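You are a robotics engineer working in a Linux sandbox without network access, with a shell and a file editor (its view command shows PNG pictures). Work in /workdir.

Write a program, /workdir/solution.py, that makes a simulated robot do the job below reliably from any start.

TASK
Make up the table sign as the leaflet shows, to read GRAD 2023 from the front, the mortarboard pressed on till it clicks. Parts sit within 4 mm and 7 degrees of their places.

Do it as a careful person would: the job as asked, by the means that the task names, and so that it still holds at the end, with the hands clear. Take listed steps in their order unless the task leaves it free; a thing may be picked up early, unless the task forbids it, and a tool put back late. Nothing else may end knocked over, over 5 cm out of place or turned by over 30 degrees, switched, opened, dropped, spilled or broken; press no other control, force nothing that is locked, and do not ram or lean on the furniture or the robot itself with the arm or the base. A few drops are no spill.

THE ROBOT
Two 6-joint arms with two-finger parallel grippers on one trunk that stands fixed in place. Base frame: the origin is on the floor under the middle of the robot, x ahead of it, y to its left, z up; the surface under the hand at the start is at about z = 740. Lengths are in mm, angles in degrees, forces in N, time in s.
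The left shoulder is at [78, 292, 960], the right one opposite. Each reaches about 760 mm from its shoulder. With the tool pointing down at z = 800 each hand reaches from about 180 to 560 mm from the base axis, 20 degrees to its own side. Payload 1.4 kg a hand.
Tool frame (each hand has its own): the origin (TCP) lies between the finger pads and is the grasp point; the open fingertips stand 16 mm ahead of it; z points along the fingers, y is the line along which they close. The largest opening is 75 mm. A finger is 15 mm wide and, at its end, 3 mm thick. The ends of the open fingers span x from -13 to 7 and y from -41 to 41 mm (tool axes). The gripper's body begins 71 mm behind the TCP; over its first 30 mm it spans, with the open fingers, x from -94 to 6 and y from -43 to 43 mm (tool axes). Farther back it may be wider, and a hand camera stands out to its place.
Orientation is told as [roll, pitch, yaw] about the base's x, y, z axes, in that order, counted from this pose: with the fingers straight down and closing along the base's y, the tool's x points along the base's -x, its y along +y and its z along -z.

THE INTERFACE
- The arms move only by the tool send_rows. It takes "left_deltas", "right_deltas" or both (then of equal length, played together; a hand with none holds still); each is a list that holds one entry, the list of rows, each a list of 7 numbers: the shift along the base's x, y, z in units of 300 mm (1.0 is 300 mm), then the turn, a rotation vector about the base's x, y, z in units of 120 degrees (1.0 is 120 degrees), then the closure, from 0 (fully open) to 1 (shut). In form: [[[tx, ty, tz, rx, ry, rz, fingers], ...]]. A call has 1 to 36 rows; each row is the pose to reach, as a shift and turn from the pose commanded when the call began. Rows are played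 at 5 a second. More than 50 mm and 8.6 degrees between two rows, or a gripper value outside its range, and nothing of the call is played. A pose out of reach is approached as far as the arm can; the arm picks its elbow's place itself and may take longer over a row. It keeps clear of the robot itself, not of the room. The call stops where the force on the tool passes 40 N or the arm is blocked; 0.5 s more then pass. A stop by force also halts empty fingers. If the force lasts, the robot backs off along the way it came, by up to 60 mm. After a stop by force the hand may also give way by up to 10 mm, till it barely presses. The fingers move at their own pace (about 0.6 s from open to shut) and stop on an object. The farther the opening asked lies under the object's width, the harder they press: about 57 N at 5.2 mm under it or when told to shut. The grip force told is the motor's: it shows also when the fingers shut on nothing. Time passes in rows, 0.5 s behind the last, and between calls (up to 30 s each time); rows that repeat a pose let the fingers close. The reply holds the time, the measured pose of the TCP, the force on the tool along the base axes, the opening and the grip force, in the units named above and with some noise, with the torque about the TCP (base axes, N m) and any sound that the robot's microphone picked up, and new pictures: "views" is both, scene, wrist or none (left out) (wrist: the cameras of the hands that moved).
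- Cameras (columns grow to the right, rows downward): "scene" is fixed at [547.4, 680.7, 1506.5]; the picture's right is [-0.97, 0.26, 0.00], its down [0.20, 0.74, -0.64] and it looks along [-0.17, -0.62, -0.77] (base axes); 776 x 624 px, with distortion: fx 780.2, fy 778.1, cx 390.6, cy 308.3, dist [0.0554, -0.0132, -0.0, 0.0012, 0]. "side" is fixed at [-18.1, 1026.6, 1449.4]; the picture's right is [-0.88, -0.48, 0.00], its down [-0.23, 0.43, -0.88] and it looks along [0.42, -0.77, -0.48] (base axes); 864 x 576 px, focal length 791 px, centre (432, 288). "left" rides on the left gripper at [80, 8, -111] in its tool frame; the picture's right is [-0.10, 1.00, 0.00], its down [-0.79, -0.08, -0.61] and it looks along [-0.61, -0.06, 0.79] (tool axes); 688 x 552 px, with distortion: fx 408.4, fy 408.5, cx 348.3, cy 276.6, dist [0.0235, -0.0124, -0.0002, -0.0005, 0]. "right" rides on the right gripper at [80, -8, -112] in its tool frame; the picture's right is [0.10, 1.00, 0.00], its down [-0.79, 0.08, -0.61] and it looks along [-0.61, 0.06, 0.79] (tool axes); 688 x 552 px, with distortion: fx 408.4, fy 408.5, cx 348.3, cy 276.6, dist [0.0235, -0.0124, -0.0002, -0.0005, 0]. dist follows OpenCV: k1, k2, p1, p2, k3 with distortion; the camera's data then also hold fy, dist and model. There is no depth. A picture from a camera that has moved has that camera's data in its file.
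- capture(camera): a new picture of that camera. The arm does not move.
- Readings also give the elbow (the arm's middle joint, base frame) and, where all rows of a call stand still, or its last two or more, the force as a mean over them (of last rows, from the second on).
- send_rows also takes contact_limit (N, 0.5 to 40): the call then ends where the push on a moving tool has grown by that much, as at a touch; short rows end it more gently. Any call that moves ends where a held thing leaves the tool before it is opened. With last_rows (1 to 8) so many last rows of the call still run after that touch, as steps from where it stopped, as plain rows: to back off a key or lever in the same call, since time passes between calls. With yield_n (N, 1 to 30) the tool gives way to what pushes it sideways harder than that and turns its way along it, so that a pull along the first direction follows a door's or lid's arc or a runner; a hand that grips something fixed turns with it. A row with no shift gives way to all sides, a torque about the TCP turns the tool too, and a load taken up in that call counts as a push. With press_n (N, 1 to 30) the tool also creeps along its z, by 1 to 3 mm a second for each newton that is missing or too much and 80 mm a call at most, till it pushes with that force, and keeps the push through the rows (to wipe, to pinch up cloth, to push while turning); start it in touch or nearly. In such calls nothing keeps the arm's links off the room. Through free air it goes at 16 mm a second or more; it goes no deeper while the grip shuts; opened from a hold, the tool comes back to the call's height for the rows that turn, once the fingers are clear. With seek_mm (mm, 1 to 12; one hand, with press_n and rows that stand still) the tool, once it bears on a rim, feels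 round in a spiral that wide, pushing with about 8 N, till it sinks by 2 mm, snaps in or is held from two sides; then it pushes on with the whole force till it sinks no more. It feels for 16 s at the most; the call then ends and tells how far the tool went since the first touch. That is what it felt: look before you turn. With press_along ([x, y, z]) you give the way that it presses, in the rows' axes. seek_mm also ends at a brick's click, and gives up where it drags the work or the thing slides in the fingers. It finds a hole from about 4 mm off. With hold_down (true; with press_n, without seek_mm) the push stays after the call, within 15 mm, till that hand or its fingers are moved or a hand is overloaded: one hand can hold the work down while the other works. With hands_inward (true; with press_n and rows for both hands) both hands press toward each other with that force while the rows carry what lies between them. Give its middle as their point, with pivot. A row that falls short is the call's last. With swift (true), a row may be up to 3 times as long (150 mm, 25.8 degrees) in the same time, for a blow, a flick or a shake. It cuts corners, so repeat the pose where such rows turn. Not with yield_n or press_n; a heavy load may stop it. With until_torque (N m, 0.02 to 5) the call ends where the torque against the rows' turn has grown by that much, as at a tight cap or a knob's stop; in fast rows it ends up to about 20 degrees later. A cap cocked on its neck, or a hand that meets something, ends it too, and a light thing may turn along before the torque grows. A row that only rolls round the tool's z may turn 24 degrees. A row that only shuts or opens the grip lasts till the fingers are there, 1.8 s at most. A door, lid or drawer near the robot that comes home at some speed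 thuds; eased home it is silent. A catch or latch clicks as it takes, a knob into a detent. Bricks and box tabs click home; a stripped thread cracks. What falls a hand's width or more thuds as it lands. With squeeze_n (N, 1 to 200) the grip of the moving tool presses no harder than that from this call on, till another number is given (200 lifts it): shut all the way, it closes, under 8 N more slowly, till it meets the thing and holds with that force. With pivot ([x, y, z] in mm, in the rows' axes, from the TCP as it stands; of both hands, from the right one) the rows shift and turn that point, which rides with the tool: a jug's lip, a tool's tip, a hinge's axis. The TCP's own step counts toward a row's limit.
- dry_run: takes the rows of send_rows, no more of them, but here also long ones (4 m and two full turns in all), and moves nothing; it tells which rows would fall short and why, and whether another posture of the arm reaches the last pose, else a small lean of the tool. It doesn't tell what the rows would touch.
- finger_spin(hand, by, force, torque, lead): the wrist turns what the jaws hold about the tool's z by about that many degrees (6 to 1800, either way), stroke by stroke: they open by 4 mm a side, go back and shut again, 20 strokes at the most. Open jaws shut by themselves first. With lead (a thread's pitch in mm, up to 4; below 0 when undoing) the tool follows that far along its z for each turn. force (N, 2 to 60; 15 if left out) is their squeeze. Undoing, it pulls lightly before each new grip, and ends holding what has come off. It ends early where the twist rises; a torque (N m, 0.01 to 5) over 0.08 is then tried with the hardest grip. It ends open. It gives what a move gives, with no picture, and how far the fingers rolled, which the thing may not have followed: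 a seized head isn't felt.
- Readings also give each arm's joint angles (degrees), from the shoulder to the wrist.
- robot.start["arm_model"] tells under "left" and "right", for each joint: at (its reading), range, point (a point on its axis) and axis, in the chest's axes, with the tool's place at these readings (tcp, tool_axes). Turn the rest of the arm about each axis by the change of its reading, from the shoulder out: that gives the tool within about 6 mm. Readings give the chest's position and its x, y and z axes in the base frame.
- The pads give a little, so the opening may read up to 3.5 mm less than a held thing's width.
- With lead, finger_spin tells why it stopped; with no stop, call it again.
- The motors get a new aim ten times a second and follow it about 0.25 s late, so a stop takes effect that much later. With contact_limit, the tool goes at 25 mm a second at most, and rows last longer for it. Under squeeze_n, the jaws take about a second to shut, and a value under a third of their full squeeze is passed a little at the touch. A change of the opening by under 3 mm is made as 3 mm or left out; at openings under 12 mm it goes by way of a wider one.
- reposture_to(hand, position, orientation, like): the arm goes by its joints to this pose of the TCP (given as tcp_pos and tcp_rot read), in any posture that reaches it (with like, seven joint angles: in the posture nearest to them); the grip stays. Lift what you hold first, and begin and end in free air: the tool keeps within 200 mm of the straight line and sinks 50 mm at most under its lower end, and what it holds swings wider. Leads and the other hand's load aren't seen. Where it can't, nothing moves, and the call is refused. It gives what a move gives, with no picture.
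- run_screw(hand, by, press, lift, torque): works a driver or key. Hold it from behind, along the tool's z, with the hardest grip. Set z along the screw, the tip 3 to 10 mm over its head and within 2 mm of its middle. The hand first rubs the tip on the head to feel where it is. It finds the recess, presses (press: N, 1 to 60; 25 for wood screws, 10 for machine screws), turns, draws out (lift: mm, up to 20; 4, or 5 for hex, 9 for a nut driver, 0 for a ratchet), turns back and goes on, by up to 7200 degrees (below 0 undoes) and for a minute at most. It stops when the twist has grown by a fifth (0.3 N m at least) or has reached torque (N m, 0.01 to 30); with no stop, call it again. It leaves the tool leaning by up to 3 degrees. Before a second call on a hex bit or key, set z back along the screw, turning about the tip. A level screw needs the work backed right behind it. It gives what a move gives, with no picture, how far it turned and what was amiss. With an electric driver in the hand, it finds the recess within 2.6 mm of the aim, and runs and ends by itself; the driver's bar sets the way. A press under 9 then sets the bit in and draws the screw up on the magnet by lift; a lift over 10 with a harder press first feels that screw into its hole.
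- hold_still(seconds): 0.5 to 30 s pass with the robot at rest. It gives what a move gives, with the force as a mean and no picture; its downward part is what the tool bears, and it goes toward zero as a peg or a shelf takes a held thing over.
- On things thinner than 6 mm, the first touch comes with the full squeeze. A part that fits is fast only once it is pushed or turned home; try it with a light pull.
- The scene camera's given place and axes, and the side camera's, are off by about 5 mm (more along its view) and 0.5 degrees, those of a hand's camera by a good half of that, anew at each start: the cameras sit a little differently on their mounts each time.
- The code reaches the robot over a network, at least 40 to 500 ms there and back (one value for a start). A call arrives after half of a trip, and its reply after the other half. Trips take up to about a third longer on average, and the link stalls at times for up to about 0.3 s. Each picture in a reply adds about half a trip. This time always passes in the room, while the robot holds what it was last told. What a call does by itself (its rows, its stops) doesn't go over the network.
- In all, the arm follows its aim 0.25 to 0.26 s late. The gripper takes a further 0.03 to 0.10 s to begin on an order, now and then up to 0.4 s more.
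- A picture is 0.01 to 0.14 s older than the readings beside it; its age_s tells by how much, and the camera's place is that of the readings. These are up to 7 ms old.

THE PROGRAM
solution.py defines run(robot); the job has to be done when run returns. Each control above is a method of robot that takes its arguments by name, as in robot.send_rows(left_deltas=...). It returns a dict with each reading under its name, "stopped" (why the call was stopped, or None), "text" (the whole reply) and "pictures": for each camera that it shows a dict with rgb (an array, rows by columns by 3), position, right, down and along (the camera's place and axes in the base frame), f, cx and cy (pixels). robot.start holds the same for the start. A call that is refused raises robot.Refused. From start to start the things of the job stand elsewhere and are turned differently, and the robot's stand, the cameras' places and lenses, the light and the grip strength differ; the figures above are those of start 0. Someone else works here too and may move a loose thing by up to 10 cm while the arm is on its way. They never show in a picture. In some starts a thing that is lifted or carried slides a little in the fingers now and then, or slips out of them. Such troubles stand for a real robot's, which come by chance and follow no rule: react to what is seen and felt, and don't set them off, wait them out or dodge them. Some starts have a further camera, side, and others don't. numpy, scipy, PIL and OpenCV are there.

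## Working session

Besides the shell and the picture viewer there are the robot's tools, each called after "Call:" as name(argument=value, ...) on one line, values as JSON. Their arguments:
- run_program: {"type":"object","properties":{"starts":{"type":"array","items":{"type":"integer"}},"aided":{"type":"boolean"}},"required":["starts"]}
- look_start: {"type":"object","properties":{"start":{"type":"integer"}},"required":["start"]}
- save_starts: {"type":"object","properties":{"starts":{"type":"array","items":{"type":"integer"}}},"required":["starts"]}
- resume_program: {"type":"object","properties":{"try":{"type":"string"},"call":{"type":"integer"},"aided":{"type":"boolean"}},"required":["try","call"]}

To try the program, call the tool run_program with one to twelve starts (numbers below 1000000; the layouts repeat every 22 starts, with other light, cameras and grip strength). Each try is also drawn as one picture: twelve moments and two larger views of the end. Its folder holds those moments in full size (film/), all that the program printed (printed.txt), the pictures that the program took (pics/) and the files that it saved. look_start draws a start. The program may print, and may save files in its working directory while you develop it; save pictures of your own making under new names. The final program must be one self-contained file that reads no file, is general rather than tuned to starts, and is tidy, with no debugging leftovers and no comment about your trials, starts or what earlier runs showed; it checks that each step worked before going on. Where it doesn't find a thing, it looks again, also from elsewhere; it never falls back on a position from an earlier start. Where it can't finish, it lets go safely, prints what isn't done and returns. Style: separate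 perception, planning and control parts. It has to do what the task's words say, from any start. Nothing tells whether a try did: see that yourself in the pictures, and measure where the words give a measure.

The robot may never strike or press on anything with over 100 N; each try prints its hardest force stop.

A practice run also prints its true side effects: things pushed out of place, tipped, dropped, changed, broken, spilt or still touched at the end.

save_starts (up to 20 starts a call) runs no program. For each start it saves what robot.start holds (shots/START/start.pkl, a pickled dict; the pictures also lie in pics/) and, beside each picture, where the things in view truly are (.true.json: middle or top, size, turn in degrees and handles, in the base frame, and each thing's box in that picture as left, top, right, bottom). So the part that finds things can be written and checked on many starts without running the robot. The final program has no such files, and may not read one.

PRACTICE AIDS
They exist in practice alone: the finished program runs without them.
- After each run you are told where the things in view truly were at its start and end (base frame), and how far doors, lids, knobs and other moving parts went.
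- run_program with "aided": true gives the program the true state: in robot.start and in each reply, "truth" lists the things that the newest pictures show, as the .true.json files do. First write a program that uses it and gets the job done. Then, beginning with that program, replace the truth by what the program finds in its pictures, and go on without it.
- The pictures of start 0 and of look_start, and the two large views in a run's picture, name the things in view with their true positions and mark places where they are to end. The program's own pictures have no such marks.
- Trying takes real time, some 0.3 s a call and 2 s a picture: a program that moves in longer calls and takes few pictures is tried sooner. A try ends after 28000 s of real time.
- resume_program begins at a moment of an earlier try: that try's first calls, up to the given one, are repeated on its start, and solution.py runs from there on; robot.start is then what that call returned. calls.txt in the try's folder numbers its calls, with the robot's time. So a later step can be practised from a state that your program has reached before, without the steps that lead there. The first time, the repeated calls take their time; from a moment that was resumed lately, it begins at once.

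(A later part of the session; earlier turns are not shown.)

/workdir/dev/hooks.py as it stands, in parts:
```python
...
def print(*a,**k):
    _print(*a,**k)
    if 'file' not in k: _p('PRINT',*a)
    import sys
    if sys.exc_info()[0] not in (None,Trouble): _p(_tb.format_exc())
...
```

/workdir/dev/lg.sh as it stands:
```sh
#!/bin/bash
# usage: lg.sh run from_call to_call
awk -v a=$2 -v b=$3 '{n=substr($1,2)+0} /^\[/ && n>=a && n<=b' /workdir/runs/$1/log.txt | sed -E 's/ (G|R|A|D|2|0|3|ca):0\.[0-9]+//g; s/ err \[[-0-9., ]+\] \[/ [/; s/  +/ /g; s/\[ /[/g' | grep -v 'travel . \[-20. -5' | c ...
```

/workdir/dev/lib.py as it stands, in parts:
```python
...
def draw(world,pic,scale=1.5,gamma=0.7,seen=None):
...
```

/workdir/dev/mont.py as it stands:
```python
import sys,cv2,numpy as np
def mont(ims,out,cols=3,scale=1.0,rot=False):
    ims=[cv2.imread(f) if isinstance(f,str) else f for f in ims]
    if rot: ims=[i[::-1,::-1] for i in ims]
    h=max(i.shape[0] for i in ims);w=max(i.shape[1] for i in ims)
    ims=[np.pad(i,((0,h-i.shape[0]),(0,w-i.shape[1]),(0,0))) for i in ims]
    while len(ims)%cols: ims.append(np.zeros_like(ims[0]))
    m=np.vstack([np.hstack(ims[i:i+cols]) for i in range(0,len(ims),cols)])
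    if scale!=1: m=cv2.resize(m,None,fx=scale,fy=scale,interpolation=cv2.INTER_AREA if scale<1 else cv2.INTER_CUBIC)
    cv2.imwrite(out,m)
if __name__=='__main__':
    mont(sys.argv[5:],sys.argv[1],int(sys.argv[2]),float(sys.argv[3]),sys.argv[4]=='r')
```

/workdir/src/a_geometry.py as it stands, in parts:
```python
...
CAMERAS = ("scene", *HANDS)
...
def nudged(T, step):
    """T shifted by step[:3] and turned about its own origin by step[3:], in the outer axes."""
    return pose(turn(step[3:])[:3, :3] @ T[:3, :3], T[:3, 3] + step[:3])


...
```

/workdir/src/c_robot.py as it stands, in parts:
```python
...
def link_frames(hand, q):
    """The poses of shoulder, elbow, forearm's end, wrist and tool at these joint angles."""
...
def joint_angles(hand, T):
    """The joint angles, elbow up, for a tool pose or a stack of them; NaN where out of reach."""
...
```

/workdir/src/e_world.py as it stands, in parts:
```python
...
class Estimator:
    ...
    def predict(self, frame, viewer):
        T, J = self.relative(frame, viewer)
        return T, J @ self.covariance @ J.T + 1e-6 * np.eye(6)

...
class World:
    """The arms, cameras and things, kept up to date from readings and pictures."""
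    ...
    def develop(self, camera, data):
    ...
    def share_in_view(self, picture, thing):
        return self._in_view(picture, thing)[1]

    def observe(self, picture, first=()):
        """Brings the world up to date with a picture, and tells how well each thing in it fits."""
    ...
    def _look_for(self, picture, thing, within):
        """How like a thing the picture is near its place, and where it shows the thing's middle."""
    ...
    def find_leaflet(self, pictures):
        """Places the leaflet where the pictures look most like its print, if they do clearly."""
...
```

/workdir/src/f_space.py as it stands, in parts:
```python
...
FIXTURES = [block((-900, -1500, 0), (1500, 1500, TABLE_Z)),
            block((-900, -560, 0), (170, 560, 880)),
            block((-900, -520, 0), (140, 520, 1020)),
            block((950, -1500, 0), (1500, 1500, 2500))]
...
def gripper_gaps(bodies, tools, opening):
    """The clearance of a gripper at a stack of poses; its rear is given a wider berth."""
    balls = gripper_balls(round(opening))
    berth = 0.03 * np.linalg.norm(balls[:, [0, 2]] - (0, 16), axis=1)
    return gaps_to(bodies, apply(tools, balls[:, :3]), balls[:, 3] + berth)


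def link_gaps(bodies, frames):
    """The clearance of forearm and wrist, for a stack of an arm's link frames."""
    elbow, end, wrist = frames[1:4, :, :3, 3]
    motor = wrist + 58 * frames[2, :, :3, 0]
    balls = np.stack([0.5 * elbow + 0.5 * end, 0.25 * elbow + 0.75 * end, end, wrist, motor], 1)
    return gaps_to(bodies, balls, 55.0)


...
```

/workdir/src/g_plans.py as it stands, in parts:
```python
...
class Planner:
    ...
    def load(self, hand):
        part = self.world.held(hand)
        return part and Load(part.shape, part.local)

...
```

```bash
cd /workdir && cat dev/t_find.py; cat dev/lib.py; dev/lg.sh 022_start65 0 40 260; echo; dev/lg.sh 022_start129 0 60 260
```

```text
exec(open('/workdir/dev/lib.py').read())
_lose=World.lose
def lose(w,t): w.lost.append(t.kind);_lose(w,t)
World.lose=lose
for s in map(int,sys.argv[1:]):
    st=pickle.load(open(f'shots/{s}/start.pkl','rb'));t0=time.time()
    w=World(st);pics=[w.develop(c,st['pictures'][c]) for c in CAMERAS]
    w.lost=[];w.find_leaflet(pics);t1=time.time();n=[]
    for p in pics:
        sc=w.observe(p);n.append(f"{p.camera[0]}{len(sc)}"+(f"({sc[w.plinth]:.2f})" if w.plinth in sc else ''))
    tr=true_things(s);msg='';worst=0
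    for t in w.things:
        if not t.known: msg+=f' {t.kind}:-';continue
        e=min([(np.linalg.norm(t.middle-apply(T,t.shape.centre)),apart(t.pose,T)[1]) for k,T in tr if k==t.kind] or [(-1,-1)])
        worst=max(worst,e[0])
        if e[0]>12 or e[1]>8: msg+=f' {t.kind}:{e[0]:.0f}/{e[1]:.0f}!!!'
    dz=''
    cap=w.parts[-1]
    if cap.known:
        w.filter.loosen(cap,'local',variances((2,2,2,.01,.01,1)))
        ok=[bool(w.share_in_view(p,cap)>.8 and w._refit(p,cap,False)) for p in pics]
        b=w.filter.blocks[cap,'local'];dz=f"capdz {cap.local[2,3]-TABLE_Z:.1f} {sum(ok)}"
    print(s,f'{time.time()-t1:.0f}s',w.leaflet.known,*n,f'worst {worst:.0f}',msg,'LOST' if w.lost else '',*w.lost,dz,flush=True)
import glob as _g,os as _o
_o.environ.setdefault('OPENBLAS_NUM_THREADS','1')
for _f in sorted(_g.glob('/workdir/src/*.py')): exec(compile(open(_f).read(),_f,'exec'))
import sys,pickle,json,time
sys.path.insert(0,'/workdir/dev')
from mont import mont
np.set_printoptions(precision=2,suppress=True,linewidth=220)
KIND={'sign plinth':'plinth','mortarboard':'cap','g-shaped letter':'G','r-shaped letter':'R','a-shaped letter':'A','d-shaped letter':'D','two-shaped numeral':'2','zero-shaped numeral':'0','three-shaped numeral':'3'}
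def true_things(s):
    out={}
    for f in _g.glob(f'/workdir/shots/{s}/pics/*.true.json'):
        for t in json.load(open(f))['things']:
            if t['name'] not in KIND: continue
            k=KIND[t['name']];sh=shape_of(k);x,y=t['centre'][:2];T=sh.resting(rot_z(t['yaw'])@sh.rests[0],x,y)
            if k=='cap': T=T@shift(0,2,0)
            out[k,x,y]=(k,T)
    return list(out.values())
def draw(world,pic,scale=1.5,gamma=0.7,seen=None):
    im=(255*(pic.rgb[...,::-1]/255.)**gamma).astype(np.uint8);im[pic.screen>0,2]//=2
    im=cv2.resize(im,None,fx=scale,fy=scale,interpolation=cv2.INTER_CUBIC)
    back=inverse(world.cameras[pic.camera].pose)
    def dot(p,c): cv2.circle(im,tuple(np.round(((p+0.5)*scale-0.5)*16).astype(int)),10,c,-1,cv2.LINE_AA,4)
    for t in world.things:
        if not t.known: continue
        T=back@t.pose;o=visible_outline(pic,t.shape,T,world._screens(pic,[t]))
        if len(o.points)==0: continue
        px,n,_=project_outline(pic,o,T);off,w=nearest_edges(pic,px,n,1.5)
        for p,ok in zip(px,(w>0)&(abs(off)<0.8)): dot(p,(0,255,0) if ok else (0,0,255))
    if world.leaflet.known:
        P=apply(back@world.leaflet.pose@rot_y(30),shell((0,-210,0),(0,210,297),6));P=P[pic.shows(P)]
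        L=apply(inverse(back@world.leaflet.pose@rot_y(30)),P);P=P[(abs(L[:,1])>209)|(L[:,2]<1)|(L[:,2]>296)]
        for p in pic.project(P): dot(p,(255,0,255))
    return im
def restore(run,call):
    """World and job state from a snapshot"""
    st,cov,rig,grasp,cams,npic=pickle.load(open(f'/workdir/runs/{run}/s{call:04d}.pkl','rb'))
    s=pickle.load(open('/workdir/shots/0/start.pkl','rb'));s['pictures']={c:s['pictures'][c] for c in cams}
    global CAMERAS;keep=CAMERAS;CAMERAS=cams
    w=World(s);CAMERAS=keep;o=list(w.arms.values())+w.things+[w.leaflet]+list(w.cameras.values())
    for x,d in zip(o,st): x.__dict__.update({k:(o[v] if k=='parent' and v is not None else v) for k,v in d.items()})
    for t in w.things: t.handled=getattr(t,'tumbled',t.handled)
    w.filter.covariance=cov;w.grasp=grasp and Grasp(*grasp);return w
def picture_at(run,call,w):
    caps=[int(l.split()[0]) for l in open(f'/workdir/runs/{run}/calls.txt') if 'capture' in l]
    fs=sorted((f for f in _g.glob(f'/workdir/runs/{run}/pics/*.png') if '/000_' not in f),key=lambda f:int(f.split('/')[-1].split('_')[0]));assert len(fs)==len(caps),(len(fs),len(caps))
    f=fs[caps.index(call)];cam=f.split('_')[-1][:-4]
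    d=json.load(open(f[:-3]+'json'));d=d.get('camera',d) if isinstance(d.get('camera'),dict) else d;d['rgb']=cv2.imread(f)[...,::-1]
    return w.develop(cam,d)
def catch_up(run,w,call):
    """arm readings as they were at a call"""
    t=[float(l.split()[1]) for l in open(f'/workdir/runs/{run}/calls.txt') if l.split()[0]==str(call)][0]
    m=[r for n,k,r,a in pickle.load(open(f'/workdir/runs/{run}/moves.pkl','rb')) if r['clock']<=t+0.05]
    w.take(m[-1])
[0 0] leaflet (array([756.8, -23.8]), np.float64(4.4))
[0 0] pic 1 scene ('NEW', ['plinth', 'G', 'A', 'D', '2', '0', '2', '3', 'cap']) 2.3s
[0 0] pic 2 left pl:0.65 0.2s
[0 0] pic 3 right pl:0.57 ('NEW', ['R']) 1.3s
[0 0] SURVEY
[5 12] pic 4 scene pl:0.72 0.2s
[6 12] pic 5 left pl:0.65 0.2s
[7 12] pic 6 right pl:0.57 ('LOST', ['cap']) 0.4s
[8 19] travel l [28. 31. 84. 31. 93. -62.] [532.2 85. 918.4]
[9 19] pic 7 left pl:0.62 ('NEW', ['cap']) 0.4s
[10 19] pic 8 scene pl:0.74 0.2s
[11 24] MOVE_PLINTH 
[11 24] SLIDE goal [330. -40.]@-64 clear [6, 8] left y[-80, 30, 64]z[0.71, -0.0, -0.71]c-1o75 m25
[11 24] RELOCATE 2 6 goal [330. -40.]@-64 clear [6, 8] left y[-80, 30, 64]z[0.71, -0.0, -0.71]c-1o75 m25
[11 24] COME_DOWN 2 left x[0, -4, 8]z[0.0, 0.94, 0.34]c-1o58 m196
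[12 36] travel l [32. 28. 108. 23. 101. 32.] [407.9 92.1 815.3]
[13 36] pic 9 scene pl:0.73 0.9s
[14 36] pic 10 left 2*:0.78 pl:0.71 2[437.1 91.9 748.1]@-91 0.2s
[14 36] confirm 2 True
[15 40] glide l 35.5 err [0.6 -1.9 1.7 -0.5 -0.4 0.2] F [0.2 -0.2 1.7] w 58.0
[16 40] pic 11 left 2*:0.76 pl:0.73 2[437.3 91.9 748.1]@-91 0.1s
[17 42] glide l 2.7 err [-1.7 0.2 -0.8 0.3 0.2 -0.2] F [-1.9 0.2 0.3] w 58.0
[18 44] glide l 19.3 err [-0.4 -0.3 -0.7 -0. 0.2 0.1] F [1. -0.8 0.7] w 58.0
[19 46] grip l 36.0 35.2 True moved [0.4 -0.2 -0.2 -0.1 -0.1 -0. ]
[20 48] glide l 55.0 err [-1. 1. -3.3 0.1 0.3 -0. ] F [-0.3 -1. -1.2] w 35.2
[21 48] pic 12 left 2*:0.65 pl:0.74 2held[-0.9 -0.1 0.6 -0.1 0.4 0.1] 0.3s
[21 48] LAY_DOWN 2 6 goal [330. -40.]@-64 clear [6, 8] left y[-80, 30, 64]z[0.71, -0.0, -0.71]c-1o75 m25
[22 52] travel l [11. 25. 112. 37. 111. 83.] [418.9 241.8 816.2]
[23 54] glide l 54.5 err [1.2 0.2 1.3 -0.2 -0.4 0.3] F [-0.1 -0.8 1.5] w 35.2
[25 58] glide l 55.0 err [-1.4 0.3 -2.6 0. 0.2 -0.1] F [1. 0. -1.9] w 58.2
[26 58] pic 13 left 2*:0.81 2[429.4 268.8 748.1]@-22 0.2s
[26 58] RELOCATE cap 8 goal [330. -40.]@-64 clear [6, 8] left y[-80, 30, 64]z[0.71, -0.0, -0.71]c-1o75 m25
[27 62] COME_DOWN cap right x[0, 0, 16]z[-0.0, -0.0, -1.0]c+0o75 m191
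[28 66] travel r [26. 37. 94. 50. 89. 40.] [362.2 -81.9 821.6]
[29 66] pic 14 scene pl:0.75 0.3s
[30 66] pic 15 right pl:0.87 | MISS cap[343.1 -36.5 751.9]@-108 0.4s
[30 66] confirm cap True
[30 66] PRINT Trouble: the cap isn't where it was
[30 66] SURVEY
[32 72] pic 16 scene pl:0.75 0.2s
[33 72] pic 17 left pl:0.69 0.2s
[34 72] pic 18 right pl:0.58 0.4s
[34 72] MOVE_PLINTH 
[34 72] SLIDE goal [330. -40.]@-64 clear [8] left y[-80, 30, 64]z[0.71, -0.0, -0.71]c-1o75 m25
[34 72] RELOCATE cap 8 goal [330. -40.]@-64 clear [8] left y[-80, 30, 64]z[0.71, -0.0, -0.71]c-1o75 m25
[34 72] COME_DOWN cap right x[0, 0, 16]z[-0.0, -0.0, -1.0]c+0o75 m191
[35 84] travel r [32. 37. 92. 51. 89. 46.] [343.9 -38.1 823.5]
[36 84] pic 19 scene pl:0.77 0.4s
[37 84] pic 20 right ca*:0.91 pl:0.85 cap[342.5 -36.3 751.9]@-108 0.2s
[38 87] glide r 39.9 err [-2.8 -1.4 -4. -0.1 0.2 -0.1] F [0.6 -0.2 1.1] w 75.0
[39 87] pic 21 right ca*:0.89 cap[342.4 -36.3 751.9]@-108 0.1s
[40 88] glide r 4.5 err [-2.7 -0.6 -0.8 -0.3 0.4 0.1] F [0.4 0.2 -1.1] w 75.0

[0 0] leaflet (array([729.4, -25.6]), np.float64(-3.05))
[0 0] pic 1 scene ('NEW', ['plinth', 'A', 'D', '2', '0', '2', '3', 'cap']) 2.9s
[0 0] pic 2 left 1.1s
[0 0] pic 3 right pl:0.88 ('NEW', ['G']) 0.5s
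[0 0] SURVEY
[5 13] pic 4 scene pl:0.86 0.7s
[6 13] pic 5 left 0.6s
[7 13] pic 6 right pl:0.80 0.2s
[8 21] travel l [36. 27. 82. 45. 77. 56.] [400.7 -6.7 970.7]
[9 21] pic 7 left 1.6s
[10 21] pic 8 scene pl:0.87 0.8s
[12 34] travel r [47. 33. 78. 51. 99. -13.] [397.3 -11.7 918.4]
[13 34] pic 9 right pl:0.76 ('NEW', ['R']) 0.8s
[14 34] pic 10 scene pl:0.88 0.3s
[15 42] MOVE_PLINTH 
[15 42] SLIDE goal [330. -20.]@95 clear [4, 8] left y[40, 30, 64]z[-0.71, -0.0, -0.71]c-1o75 m28
[15 42] RELOCATE 2 4 goal [330. -20.]@95 clear [4, 8] left y[40, 30, 64]z[-0.71, -0.0, -0.71]c-1o75 m28
[15 42] COME_DOWN 2 left x[0, -4, 8]z[0.0, 0.94, 0.34]c+1o58 m197
[16 54] travel l [61. 36. 105. 37. 107. -92.] [333.5 39.3 815.5]
[17 54] pic 11 scene pl:0.88 0.3s
[18 54] pic 12 left | MISS ('LOST', ['2']) 2? 0.5s
[18 54] PRINT Trouble: the 2 isn't where it was
[18 54] SURVEY
[20 62] pic 13 scene pl:0.87 ('NEW', ['2']) 0.6s
[21 62] pic 14 left 0.2s
[22 62] pic 15 right pl:0.80 0.2s
[22 62] MOVE_PLINTH 
[22 62] SLIDE goal [330. -20.]@95 clear [4, 8] left y[40, 30, 64]z[-0.71, -0.0, -0.71]c-1o75 m28
[22 62] RELOCATE 2 4 goal [330. -20.]@95 clear [4, 8] left y[40, 30, 64]z[-0.71, -0.0, -0.71]c-1o75 m28
[22 62] COME_DOWN 2 left x[0, -4, 8]z[0.0, 0.94, 0.34]c+1o58 m197
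[23 76] travel l [61. 36. 106. 37. 107. -92.] [332.7 40.1 816. ]
[24 76] pic 16 scene pl:0.88 0.2s
[25 76] pic 17 left | MISS ('LOST', ['2']) 2? 0.6s
[25 76] PRINT Trouble: the 2 isn't where it was
[25 76] SURVEY
[27 84] pic 18 scene pl:0.86 ('NEW', ['2']) 0.6s
[28 84] pic 19 left 0.2s
[29 84] pic 20 right pl:0.80 0.2s
[29 84] MOVE_PLINTH 
[29 84] SLIDE goal [330. -20.]@95 clear [4, 8] left y[80, 30, 64]z[-0.71, -0.0, -0.71]c-1o75 m26
[29 84] RELOCATE 2 4 goal [330. -20.]@95 clear [4, 8] left y[80, 30, 64]z[-0.71, -0.0, -0.71]c-1o75 m26
[29 84] COME_DOWN 2 left x[0, -3, 8]z[0.0, 0.98, 0.17]c+1o58 m204
[30 98] travel l [57. 34. 105. 39. 97. -96.] [336.1 40.5 813.9]
[31 98] pic 21 scene pl:0.88 0.3s
[32 98] pic 22 left | MISS 2[357.3 96.6 748.1]@-47 0.6s
[32 98] confirm 2 True
[32 98] PRINT Trouble: the 2 isn't where it was
[32 98] SURVEY
[34 107] pic 23 scene pl:0.87 0.3s
[35 107] pic 24 left 0.2s
[36 107] pic 25 right pl:0.81 0.2s
[36 107] MOVE_PLINTH 
[36 107] SLIDE goal [330. -20.]@95 clear [4, 8] left y[40, 30, 64]z[-0.71, -0.0, -0.71]c-1o75 m30
[36 107] RELOCATE 2 4 goal [330. -20.]@95 clear [4, 8] left y[40, 30, 64]z[-0.71, -0.0, -0.71]c-1o75 m30
[36 107] COME_DOWN 2 right x[0, -4, 8]z[0.0, 0.94, 0.34]c-1o58 m206
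[37 121] travel r [54. 43. 83. 35. 91. 9.] [338.8 78.4 816.9]
[38 121] pic 26 scene pl:0.88 0.3s
[39 121] pic 27 right pl:0.75 | MISS 2[360.7 51.2 748. ]@-58 0.7s
[39 121] confirm 2 True
[39 121] PRINT Trouble: the 2 isn't where it was
[39 121] SURVEY
[41 129] pic 28 scene pl:0.88 0.2s
[42 129] pic 29 left 0.2s
[43 129] pic 30 right pl:0.79 0.2s
[43 129] MOVE_PLINTH 
[43 129] SLIDE goal [330. -20.]@95 clear [4, 8] left y[40, 30, 64]z[-0.71, -0.0, -0.71]c-1o75 m28
[43 129] RELOCATE 2 4 goal [330. -20.]@95 clear [4, 8] left y[40, 30, 64]z[-0.71, -0.0, -0.71]c-1o75 m28
[43 129] COME_DOWN 2 left x[0, -3, 8]z[0.0, 0.98, 0.17]c-1o46 m212
[44 142] travel l [44. 35. 97. 45. 98. 70.] [340.8 37. 814.8]
[45 142] pic 31 scene pl:0.87 0.3s
[46 142] pic 32 left | MISS 2[363.4 88.3 748. ]@-47 1.1s
[46 142] confirm 2 True
[46 142] PRINT Trouble: the 2 isn't where it was
[46 142] SURVEY
[48 150] pic 33 scene pl:0.86 0.3s
[49 150] pic 34 left 0.3s
[50 150] pic 35 right pl:0.80 0.2s
[50 150] MOVE_PLINTH 
[50 150] SLIDE goal [330. -20.]@95 clear [4, 8] left y[80, 30, 64]z[-0.71, -0.0, -0.71]c-1o75 m31
[50 150] RELOCATE 2 4 goal [330. -20.]@95 clear [4, 8] left y[80, 30, 64]z[-0.71, -0.0, -0.71]c-1o75 m31
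[50 150] COME_DOWN 2 right x[0, -5, 52]z[0.0, 0.87, 0.5]c-1o58 m219
[51 164] travel r [52. 44. 85. 22. 93. 8.] [374.4 95.9 817. ]
[52 164] pic 36 scene pl:0.87 0.3s
[53 164] pic 37 right pl:0.76 | MISS ('LOST', ['2']) 2? 0.7s
[53 164] PRINT Trouble: the 2 isn't where it was
[53 164] SURVEY
[55 172] pic 38 scene pl:0.86 ('NEW', ['2']) 0.5s
[56 172] pic 39 left 0.2s
[57 172] pic 40 right pl:0.80 0.2s
[57 172] MOVE_PLINTH 
[57 172] SLIDE goal [330. -20.]@95 clear [4, 8] left y[120, 30, 64]z[-0.71, -0.0, -0.71]c-1o75 m40
[57 172] RELOCATE 2 4 goal [330. -20.]@95 clear [4, 8] left y[120, 30, 64]z[-0.71, -0.0, -0.71]c-1o75 m40
[57 172] COME_DOWN 2 left x[0, -5, 8]z[0.0, 0.77, 0.64]c-1o46 m220
[58 184] travel l [58. 33. 104. 40. 128. 82.] [333.9 36.9 813.8]
[59 184] pic 41 scene pl:0.87 0.2s
[60 184] pic 42 left | MISS 2[372.8 97.7 748. ]@-50 0.8s
[60 184] confirm 2 True
[60 184] PRINT Trouble: the 2 isn't where it was
[60 184] SURVEY
```

Call:
save_starts(starts=[65])

```text
shots/65: start.pkl, pics/000_scene.true.json, pics/000_right.true.json, pics/000_left.true.json, pics/000_side.true.json
```

```bash
cd /workdir && python3 dev/mont.py /tmp/a.png 3 0.7 n runs/022_start65/o001* runs/022_start65/o002* runs/022_start65/o003* runs/022_start129/o001* runs/022_start129/o002* runs/022_start129/o003*; python3 dev/t_find.py 65 129
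```

```text
65 5s True s0 l3(0.65) r1(0.57) worst 45  R:45/2!!! D:12/0!!! 0:13/0!!! 3:12/0!!! cap:12/1!!!  capdz 0.5 1
129 4s True s0 l1 r2(0.88) worst 13  G:13/0!!! R:- D:8/14!!!  capdz 0.1 1
```

View /tmp/a.png

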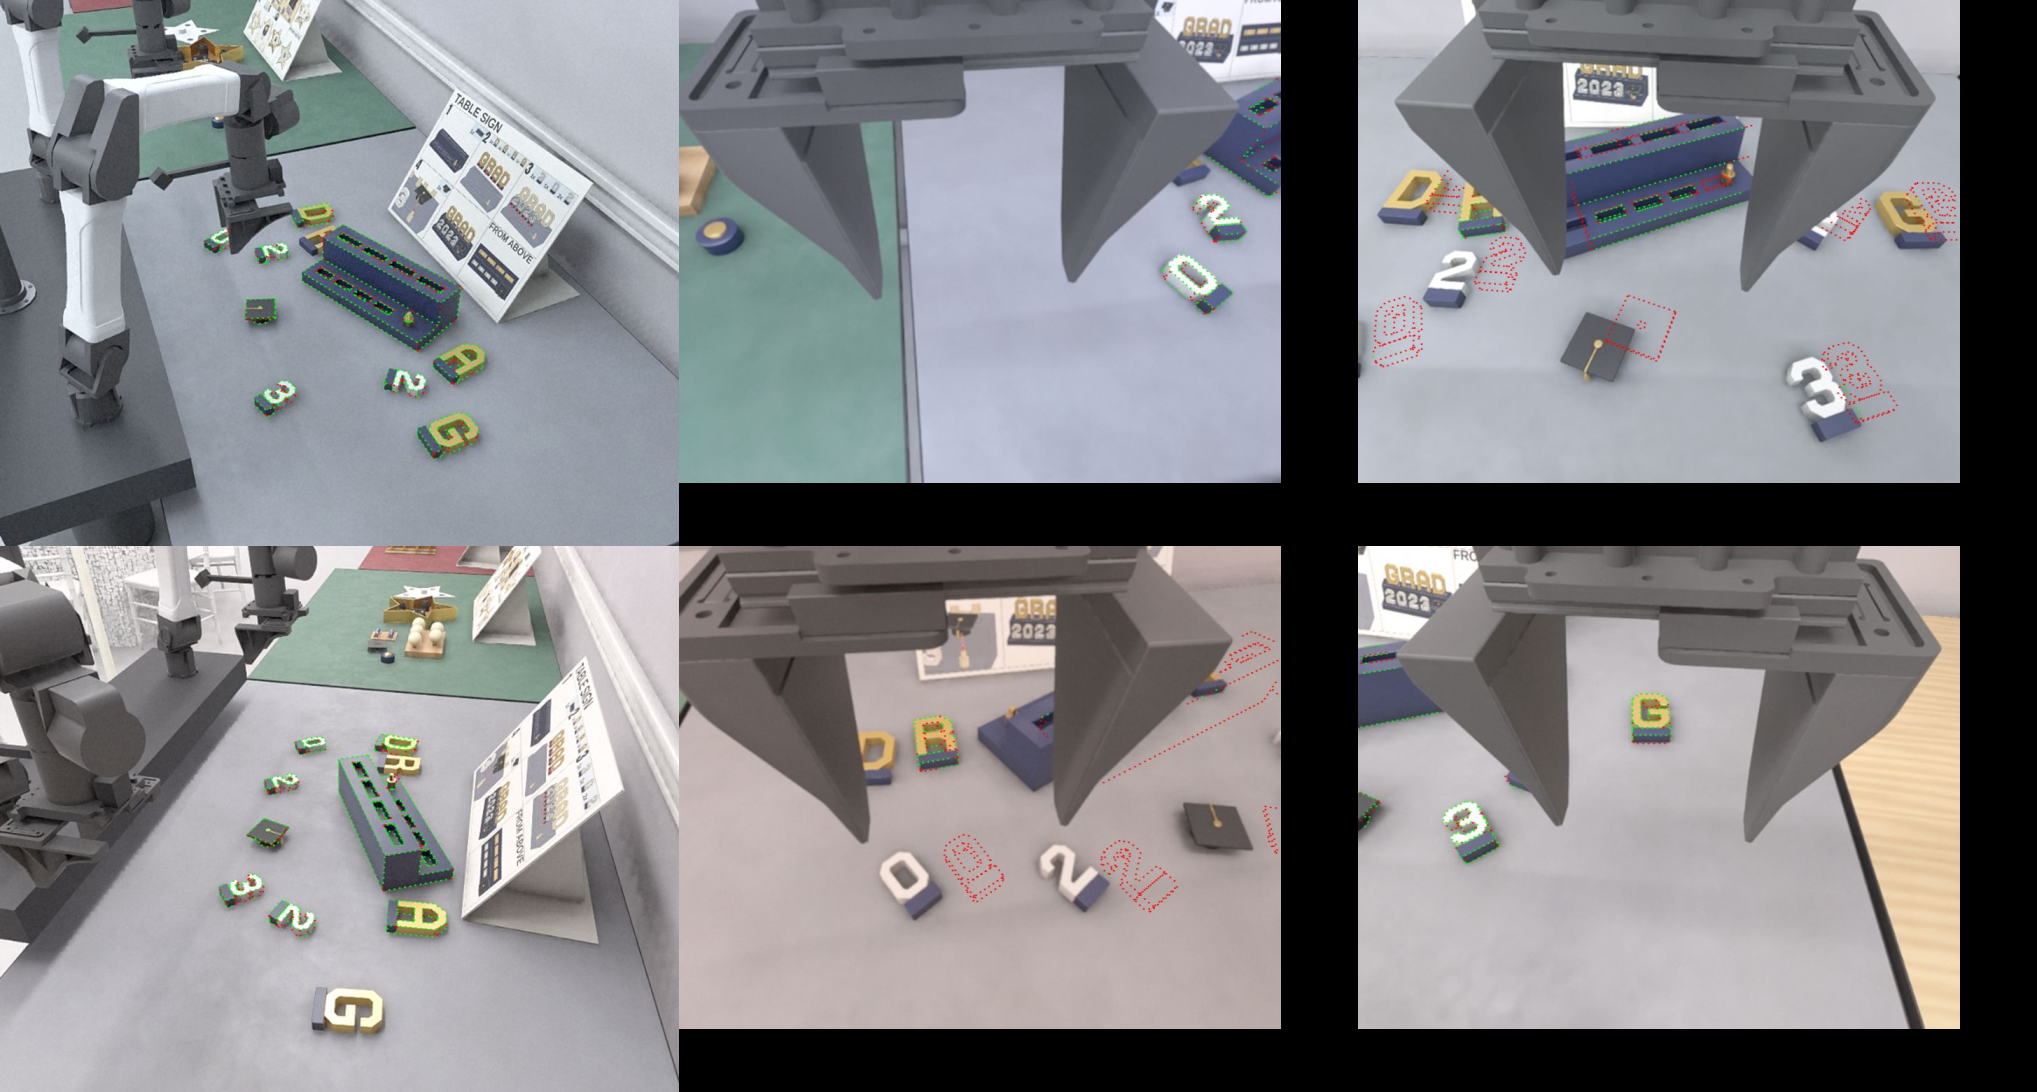

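```bash
cd /workdir && cat > dev/t_first.py <<'E'
exec(open('/workdir/dev/lib.py').read())
ims=[]
for s,cam in ((65,'right'),(129,'left')):
    st=pickle.load(open(f'shots/{s}/start.pkl','rb'))
    w=World(st);pics={c:w.develop(c,st['pictures'][c]) for c in CAMERAS}
    w.find_leaflet(list(pics.values()));w.observe(pics['scene'])
    if cam=='right': w.observe(pics['left'])
    p=pics[cam]
    ims.append(draw(w,p,1.2)[::-1,::-1])
    for t in w.things:
        if t.known:
            T,C=w.filter.predict(t,w.cameras[cam]);sh=w.share_in_view(p,t)
            print(s,t.kind,f'{sh:.2f}',np.sqrt(np.diag(C)),T[:3,3], w._look_for(p,t,45)[:2] if sh>0.1 else '')
cv2.imwrite('/tmp/a.png',np.hstack(ims))
E
python3 dev/t_first.py
```

```text
65 plinth 0.81 [19.31 20.53  7.84  2.15  2.03  2.08] [-12.53  68.53 494.89] (0.7533442378044128, array([-4.64, -4.53,  0.77]))
65 G 0.87 [17.16 20.71 14.61  2.15  2.04  2.09] [-349.19  -11.12  425.03] (0.9383676648139954, array([23.78,  4.  , 18.29]))
65 A 0.00 [19.16 21.09 10.87  2.15  2.04  2.09] [-235.84   74.34  489.4 ] 
65 D 0.71 [18.45 23.61 13.78  2.15  2.05  2.12] [299.08  46.5  467.83] (0.9331323504447937, array([ 27.51, -23.77, -12.42]))
65 2 1.00 [16.46 19.67 12.13  2.15  2.04  2.09] [211.4  -52.24 393.39] (0.8577272891998291, array([ 17.41, -17.97,  -9.89]))
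65 0 0.51 [15.82 19.87 14.77  2.15  2.04  2.09] [ 284.79 -113.65  346.9 ] (0.6251828074455261, array([-46.13,  43.23,  47.91]))
65 2 0.78 [17.4  18.98 10.73  2.15  2.04  2.1 ] [-204.81    1.    434.02] (0.6425197124481201, array([ 8.74, -9.99,  4.87]))
65 3 1.00 [15.67 14.59 13.58  2.15  2.04  2.1 ] [-166.09 -169.86  305.03] (0.8559306859970093, array([8.66, 1.86, 5.06]))
65 cap 1.00 [16.13 16.42 10.59  2.15  2.04  2.1 ] [  43.22 -104.64  364.05] (0.9254624843597412, array([ 9.67, -7.72, -3.3 ]))
129 plinth 0.16 [19.99 23.42 10.64  2.17  2.02  2.08] [-182.61   99.98  513.54] (0.47463443875312805, array([33.81, -8.98, 15.07]))
129 A 0.47 [20.82 27.65 16.57  2.17  2.03  2.09] [-391.48  140.31  532.38] (0.2273542881011963, array([3.58, 1.94, 1.86]))
129 D 0.95 [17.98 19.82  9.29  2.17  2.05  2.14] [113.17  26.79 450.1 ] (0.7041677236557007, array([-56.46,   0.  ,  13.26]))
129 2 1.00 [15.93 17.27 11.73  2.17  2.05  2.13] [-126.54 -107.26  344.4 ] (0.828895628452301, array([ 9.84, -3.9 ,  1.98]))
129 0 1.00 [16.03 16.32 10.97  2.17  2.08  2.18] [  37.03 -104.09  348.52] (0.8516666293144226, array([ 11.39, -13.65,  -4.89]))
129 2 0.00 [17.36 25.72 17.6   2.17  2.03  2.11] [-431.78    9.44  431.18] 
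129 3 0.00 [16.2  24.21 17.96  2.17  2.04  2.12] [-428.08  -62.54  375.77] 
129 cap 1.00 [16.55 20.96 13.6   2.17  2.04  2.12] [-269.31  -59.5   389.83] (0.8471381664276123, array([14.44,  3.98, 10.76]))
```

View /tmp/a.png

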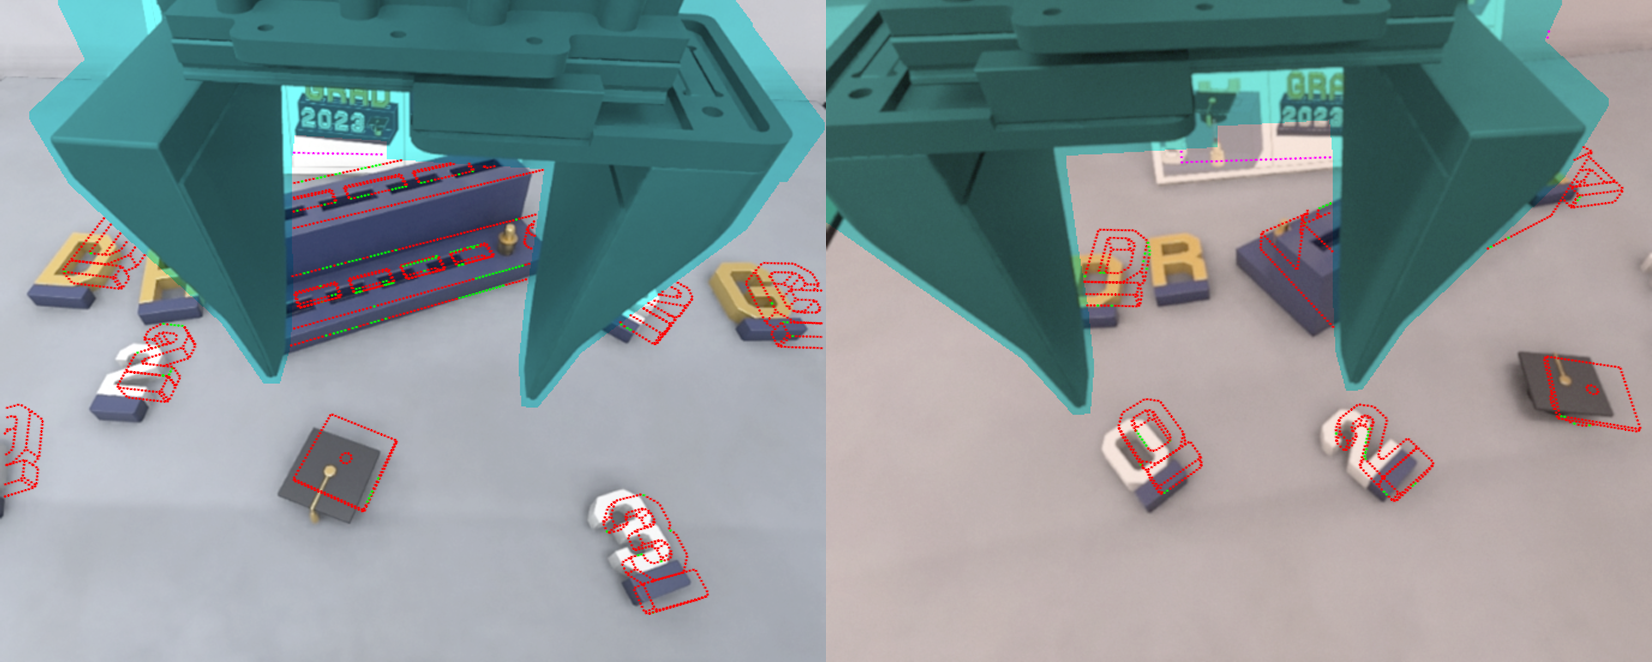

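```bash
cd /workdir && dev/lg.sh 022_start141 448 505 330; grep -n SLIDE runs/022_start141/log.txt
```

```text
[448 838] glide r 20.9 err [-0.2 -0.2 -1.7 -0.1 -0.2 0. ] F [-0.4 0.9 1.8] w 64.0
[449 840] glide r 1.7 err [-2.1 0.1 -1.1 0.1 0.4 -0.3] F [-0.3 -0.7 -0.4] w 64.0
[450 841] glide r 2.3 err [0.4 0.1 0. 0. -0. -0.1] F [-0.2 0.1 -1.3] w 64.0
[451 843] grip r 54.0 53.0 True moved [0.2 0.2 0.4 -0.1 0. -0.1]
[452 845] glide r 55.0 err [-2.4 0.1 -0.2 -0.1 0.5 0.1] F [-0.1 -0.5 -1.7] w 53.0
[453 845] pic 190 right ca*:0.79 capheld[-1.1 0.1 0.2 -0. 0.6 -0. ] 0.1s
[453 845] SEAT cap 8
[454 851] travel r [34. 3. 135. 9. 100. 17.] [340.5 -140.8 849.2]
[455 851] pic 191 right pl*:0.85 ca*:0.67 capseat[2.3 -2.4 45.2 -0.3 -0.2 -0.1] 0.2s
[455 851] WATCH_FACE left cap
[456 857] travel l [30. 12. 99. 52. 57. -93.] [367.7 60.2 958.7]
[456 857] INSERT cap 8 
[457 857] pic 192 left pl*:0.92 ca*:0.70 capseat[2.1 -3. 44.8 -0. -0.3 -0.2] 0.2s
[458 857] pic 193 right pl*:0.87 ca*:0.71 capseat[2.1 -2.9 45. -0.3 -0.3 -0.2] 0.2s
[459 860] glide r 25.8 err [-0. 0.5 1.9 0.3 -0. 0.2] F [0.1 -0.1 0.4] w 53.0
[460 860] pic 194 right pl*:0.91 ca*:0.78 capseat[-1. 0.1 21.3 -0. 0.2 0.2] 0.1s
[461 862] glide r 4.4 err [-0.7 0.1 -1.4 -0.2 0. 0.1] F [-0.1 0.1 -0.1] w 53.0
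[462 864] glide r 11.1 err [-0.7 0.6 0.4 -0.1 0.1 0.1] F [0.9 -0.2 0.7] w 53.0
[463 866] glide r 5.0 err [-0.4 0.4 1.3 0.2 -0.1 0.2] F [-1.7 -0.4 3.8] w 53.0
[465 870] !! send_rows None []
[465 870] PRINT Trouble: the right arm didn't get there: right hand out of reach, approached as far as the arm can
[465 870] SEAT cap 8
[469 880] travel r [34. 4. 135. 8. 100. 17.] [341.1 -138.1 847.1]
[470 880] pic 195 right pl*:0.88 ca*:0.70 capseat[-0. -1.3 43.6 -0.3 0.2 0.4] 0.3s
[470 880] WATCH_FACE left cap
[471 885] travel l [24. 20. 87. 45. 52. -44.] [416.3 53.5 972.7]
[471 885] INSERT cap 8 
[472 885] pic 196 left pl*:0.92 ca*:0.68 capseat[0. -1.3 43.8 0.1 0.1 0.3] 0.2s
[473 885] pic 197 right pl*:0.88 ca*:0.71 capseat[-0. -1.2 43.9 -0.1 0.1 0.3] 0.2s
[474 888] glide r 24.5 err [-0.1 0.2 0.7 0.3 -0.1 0.1] F [-0.5 -0.8 1. ] w 53.0
[475 888] pic 198 right pl*:0.92 ca*:0.77 capseat[-0. 0.2 19.9 -0. 0.3 0.1] 0.1s
[476 890] glide r 2.9 err [-0.4 -1.9 -0.7 -0.3 0.4 -0.4] F [-0.3 -0.3 1.1] w 53.0
[477 891] glide r 2.1 err [0.3 -0.4 -0.8 -0.1 -0. -0.2] F [0.8 -0.3 -0.5] w 53.0
[478 893] glide r 11.7 err [-0.5 -0.1 0.8 -0.3 -0.2 0.4] F [-0.1 -0.1 1. ] w 53.0
[479 895] glide r 5.4 err [-0.3 0.6 1.6 -0. -0.1 0.4] F [-2.5 -2.1 3.5] w 53.0
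[481 899] !! send_rows None []
[481 899] PRINT Trouble: the right arm didn't get there: right hand out of reach, approached as far as the arm can
[481 899] SEAT cap 8
[485 908] travel r [34. 4. 135. 8. 100. 17.] [340.2 -138. 849. ]
[486 908] pic 199 right pl*:0.87 ca*:0.72 capseat[-0.7 -2.2 45.2 -0.3 0.1 0.3] 0.3s
[486 908] WATCH_FACE left cap
[487 913] travel l [21. 15. 92. 44. 49. -56.] [419.8 73.3 992.1]
[487 913] INSERT cap 8 
[488 913] pic 200 left pl*:0.86 ca*:0.76 capseat[-0.8 -1.9 45.5 -0.1 -0.1 0.1] 0.2s
[489 913] pic 201 right pl*:0.87 ca*:0.72 capseat[-0.7 -1.8 45.5 -0.2 -0. 0.1] 0.2s
[490 916] glide r 26.1 err [1.5 0.1 0. 0.1 -0.2 0. ] F [0.2 0.7 1.4] w 53.0
[491 916] pic 202 right pl*:0.92 ca*:0.78 capseat[0.5 1.5 19.5 0.1 0.1 -0. ] 0.1s
[492 918] glide r 3.0 err [0.5 -0.9 -0.5 -0. 0.1 -0. ] F [-0.6 1.2 1.3] w 53.0
[493 920] glide r 1.1 err [1.7 -0.4 0.1 0.1 -0.1 -0.2] F [1.3 1.5 -0.5] w 53.0
[494 921] glide r 1.7 err [-1.3 -1.8 -1.8 -0.2 0.4 -0.1] F [2. 1.6 -0.1] w 53.0
[495 923] glide r 2.8 err [2.2 1.1 0.7 0.2 -0.3 0. ] F [1. -0.5 -1.4] w 53.0
[496 924] glide r 2.6 err [-0.4 0. 0. -0.1 -0.1 -0.3] F [1.3 0.9 -1. ] w 53.0
[497 926] glide r 12.5 err [-0.3 0.1 1. -0.2 -0.1 0.2] F [-0.3 -0.3 1.6] w 53.0
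[498 928] glide r 5.5 err [-0.1 0.3 1.7 -0. 0. 0.1] F [0.1 -0.3 3.1] w 53.0
[500 932] !! send_rows None []
[500 932] PRINT Trouble: the right arm didn't get there: right hand out of reach, approached as far as the arm can
[500 932] LAY_DOWN cap 8
[504 944] travel r [67. 44. 82. 21. 79. -19.] [251.6 176. 820.3]
[505 947] glide r 54.3 err [0.5 1.4 0.8 0.3 -0.3 -0.2] F [0.7 -0.4 0.9] w 53.0
12:[7 14] SLIDE goal [350. -20.]@-73 clear [8] right x[0, 30, 82]z[-0.0, 0.71, -0.71]c-1o37 m24
```

```bash
cd /workdir && cat > /tmp/t.py <<'E'
exec(open('/workdir/dev/lib.py').read())
run='022_start141'
M=pickle.load(open(f'runs/{run}/moves.pkl','rb'))
for n,k,r,a in M:
    if 863<r['clock']<874 and n=='send_rows':
        rows=np.array(k['right_deltas'][0]) if 'right_deltas' in k else None
        if rows is None: continue
        print(r['clock'],len(rows),'last',rows[-1,:3]*300,rows[-1,3:6]*120, r['right_joint angles'],r['right_force'],r['right_tcp_pos'],{a:b for a,b in r.items() if not a.startswith(('left','right_','chest'))})
        aim=nudged(a['right'],np.r_[rows[-1,:3]*300,rows[-1,3:6]*120]);print('   aim',aim[:3,3],joint_angles('right',aim))
E
python3 /tmp/t.py; grep -l "out of reach" runs/*/log.txt; grep -c "out of reach" runs/022*/log.txt; sed -n 462,467p runs/022_start141/calls.txt | cut -c1-300
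```

```text
864.0 6 last [ -0.01  -0.76 -11.59] [ 0.35  0.23 -0.08] [33.9, 10.3, 0.0, 138.6, -1.9, 100.2, 17.3] [0.9, -0.2, 0.7] [352.2, -124.1, 816.9] {'stopped': None, 'clock': 864.0, "right joints allow a turn about the tool's z of": [100.0, -140.0]}
   aim [ 351.09 -124.01  812.59] [ 33.85  10.99 138.98  -2.81 100.04  17.49]
865.8 5 last [ 0.76 -1.64 -4.96] [-0.14 -0.12  0.02] [33.7, 10.9, 0.0, 139.2, -3.4, 100.2, 17.3] [-1.7, -0.4, 3.8] [352.6, -124.4, 813.4] {'stopped': None, 'clock': 865.8, "right joints allow a turn about the tool's z of": [100.0, -140.0]}
   aim [ 351.85 -125.66  807.63] [ 33.59  11.9  139.49  -4.31 100.04  17.14]
868.1 8 last [-38.36 -22.62 -27.95] [-4.97  8.76  0.44] [33.9, 11.2, 0.0, 139.3, -3.4, 99.9, 17.4] [-0.2, 0.3, 12.8] [350.6, -123.7, 811.0] {'stopped': None, 'clock': 868.1, "right joints allow a turn about the tool's z of": [100.0, -140.0]}
   aim [ 313.49 -148.28  779.68] [ 33.59  14.23 141.45   1.44  99.21  17.08]
869.6 6 last [-20.1  -11.92 -11.01] [-2.46  4.39  0.17] [33.8, 11.4, 0.0, 139.1, -2.8, 99.5, 17.3] [-0.9, -0.3, 16.5] [349.1, -124.2, 809.8] {'stopped': None, 'clock': 869.6, 'right hand out of reach, approached as far as the arm can': "row 4 (row 4: the arm would meet the robot's body; short by 6.0 mm and 1.0 degrees)", "right joints allow a turn about the tool's z of": [0.0, -140.0]}
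   aim [ 293.39 -160.2   768.67] [ 33.59  15.39 142.44   4.31  98.79  17.05]
runs/022_start141/log.txt
runs/022_start111/log.txt:0
runs/022_start117/log.txt:0
runs/022_start118/log.txt:0
runs/022_start125/log.txt:0
runs/022_start129/log.txt:0
runs/022_start130/log.txt:0
runs/022_start141/log.txt:11
runs/022_start150/log.txt:0
runs/022_start153/log.txt:0
runs/022_start156/log.txt:0
runs/022_start157/log.txt:0
runs/022_start65/log.txt:0
462 864.0 s send_rows
463 865.8 s send_rows
464 868.1 s send_rows
465 869.6 s send_rows
466 870.5 s reposture_to
467 875.7 s send_rows
```

```bash
cd /workdir && cat > /tmp/t.py <<'E'
exec(open('/workdir/dev/lib.py').read())
for f in sorted(_g.glob('runs/0[12]*/moves.pkl')):
    M=pickle.load(open(f,'rb'))
    for i,(n,k,r,a) in enumerate(M):
        if 'click' in str(r.get('heard')) and n=='send_rows':
            h='right' if 'right_deltas' in k else 'left'
            rows=np.array(k[h+'_deltas'][0]);aim=nudged(a[h],np.r_[rows[-1,:3]*300,rows[-1,3:6]*120]);q=joint_angles(h,aim)
            fr=link_frames(h,q[None])
            print(f[5:-10],h,r['heard'],'F',r[h+'_force'],'prev',M[i-1][2][h+'_force'][2],'tcp',r[h+'_tcp_pos'],'aim',aim[:3,3].round(),q.round(),'gaps',link_gaps(FIXTURES[1:],fr),gripper_gaps(FIXTURES[1:],fr[-1],54))
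for q in ([33.59,14.23,141.45,1.44,99.21,17.08],[33.59,15.39,142.44,4.31,98.79,17.05],[33.7,10.9,139.2,-3.4,100.2,17.3]):
    fr=link_frames('right',np.array([q]));print(fr[:,0,:3,3].round(),link_gaps(FIXTURES[1:],fr),gripper_gaps(FIXTURES[1:],fr[-1],54),fr[-1,0,:3,:3].round(2))
E
python3 /tmp/t.py
```

```text
[[  77. -289.  960.]
 [ 131. -253. 1216.]
 [ 260. -167. 1017.]
 [ 284. -151.  949.]
 [ 314. -148.  780.]] [44.69] [-5.76] [[-0.88 -0.25  0.41]
 [-0.24  0.97  0.08]
 [-0.41 -0.03 -0.91]]
[[  77. -289.  960.]
 [ 135. -250. 1215.]
 [ 258. -168. 1010.]
 [ 277. -156.  940.]
 [ 293. -160.  769.]] [41.78] [-19.84] [[-0.91 -0.25  0.34]
 [-0.25  0.97  0.04]
 [-0.34 -0.05 -0.94]]
[[  77. -289.  960.]
 [ 118. -261. 1219.]
 [ 263. -165. 1037.]
 [ 297. -142.  975.]
 [ 353. -125.  813.]] [51.91] [23.38] [[-0.8  -0.24  0.55]
 [-0.18  0.97  0.15]
 [-0.57  0.02 -0.82]]
```

```bash
cd /workdir && grep -h -A1 "click\|snap" runs/022*/log.txt | cut -c1-260 | head -50; cat > /tmp/t.py <<'E'
import pickle
M=pickle.load(open('/workdir/runs/022_start111/moves.pkl','rb'))
print({k for n,_,r,a in M for k in r})
E
python3 /tmp/t.py
```

```text
[601 1146]    !! send_rows None ['heard: snap']
[601 1146] PRINT Trouble: the right arm didn't get there: right hand out of reach, approached as far as the arm can
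{'left_gripper_force', 'right_width', 'chest position', 'right_tcp_rot', 'right_tcp_pos', "left joints allow a turn about the tool's z of", 'left_wrist_torque', 'left_width', "right joints allow a turn about the tool's z of", 'heard', 'chest axes', 'right_wrist_torque', 'left_tcp_rot', 'right_force', 'left_mean force', 'left_force', 'left_elbow', 'right_mean force', 'left_tcp_pos', 'right_elbow', 'clock', 'right_joint angles', 'stopped', 'left_joint angles', 'right_gripper_force'}
```

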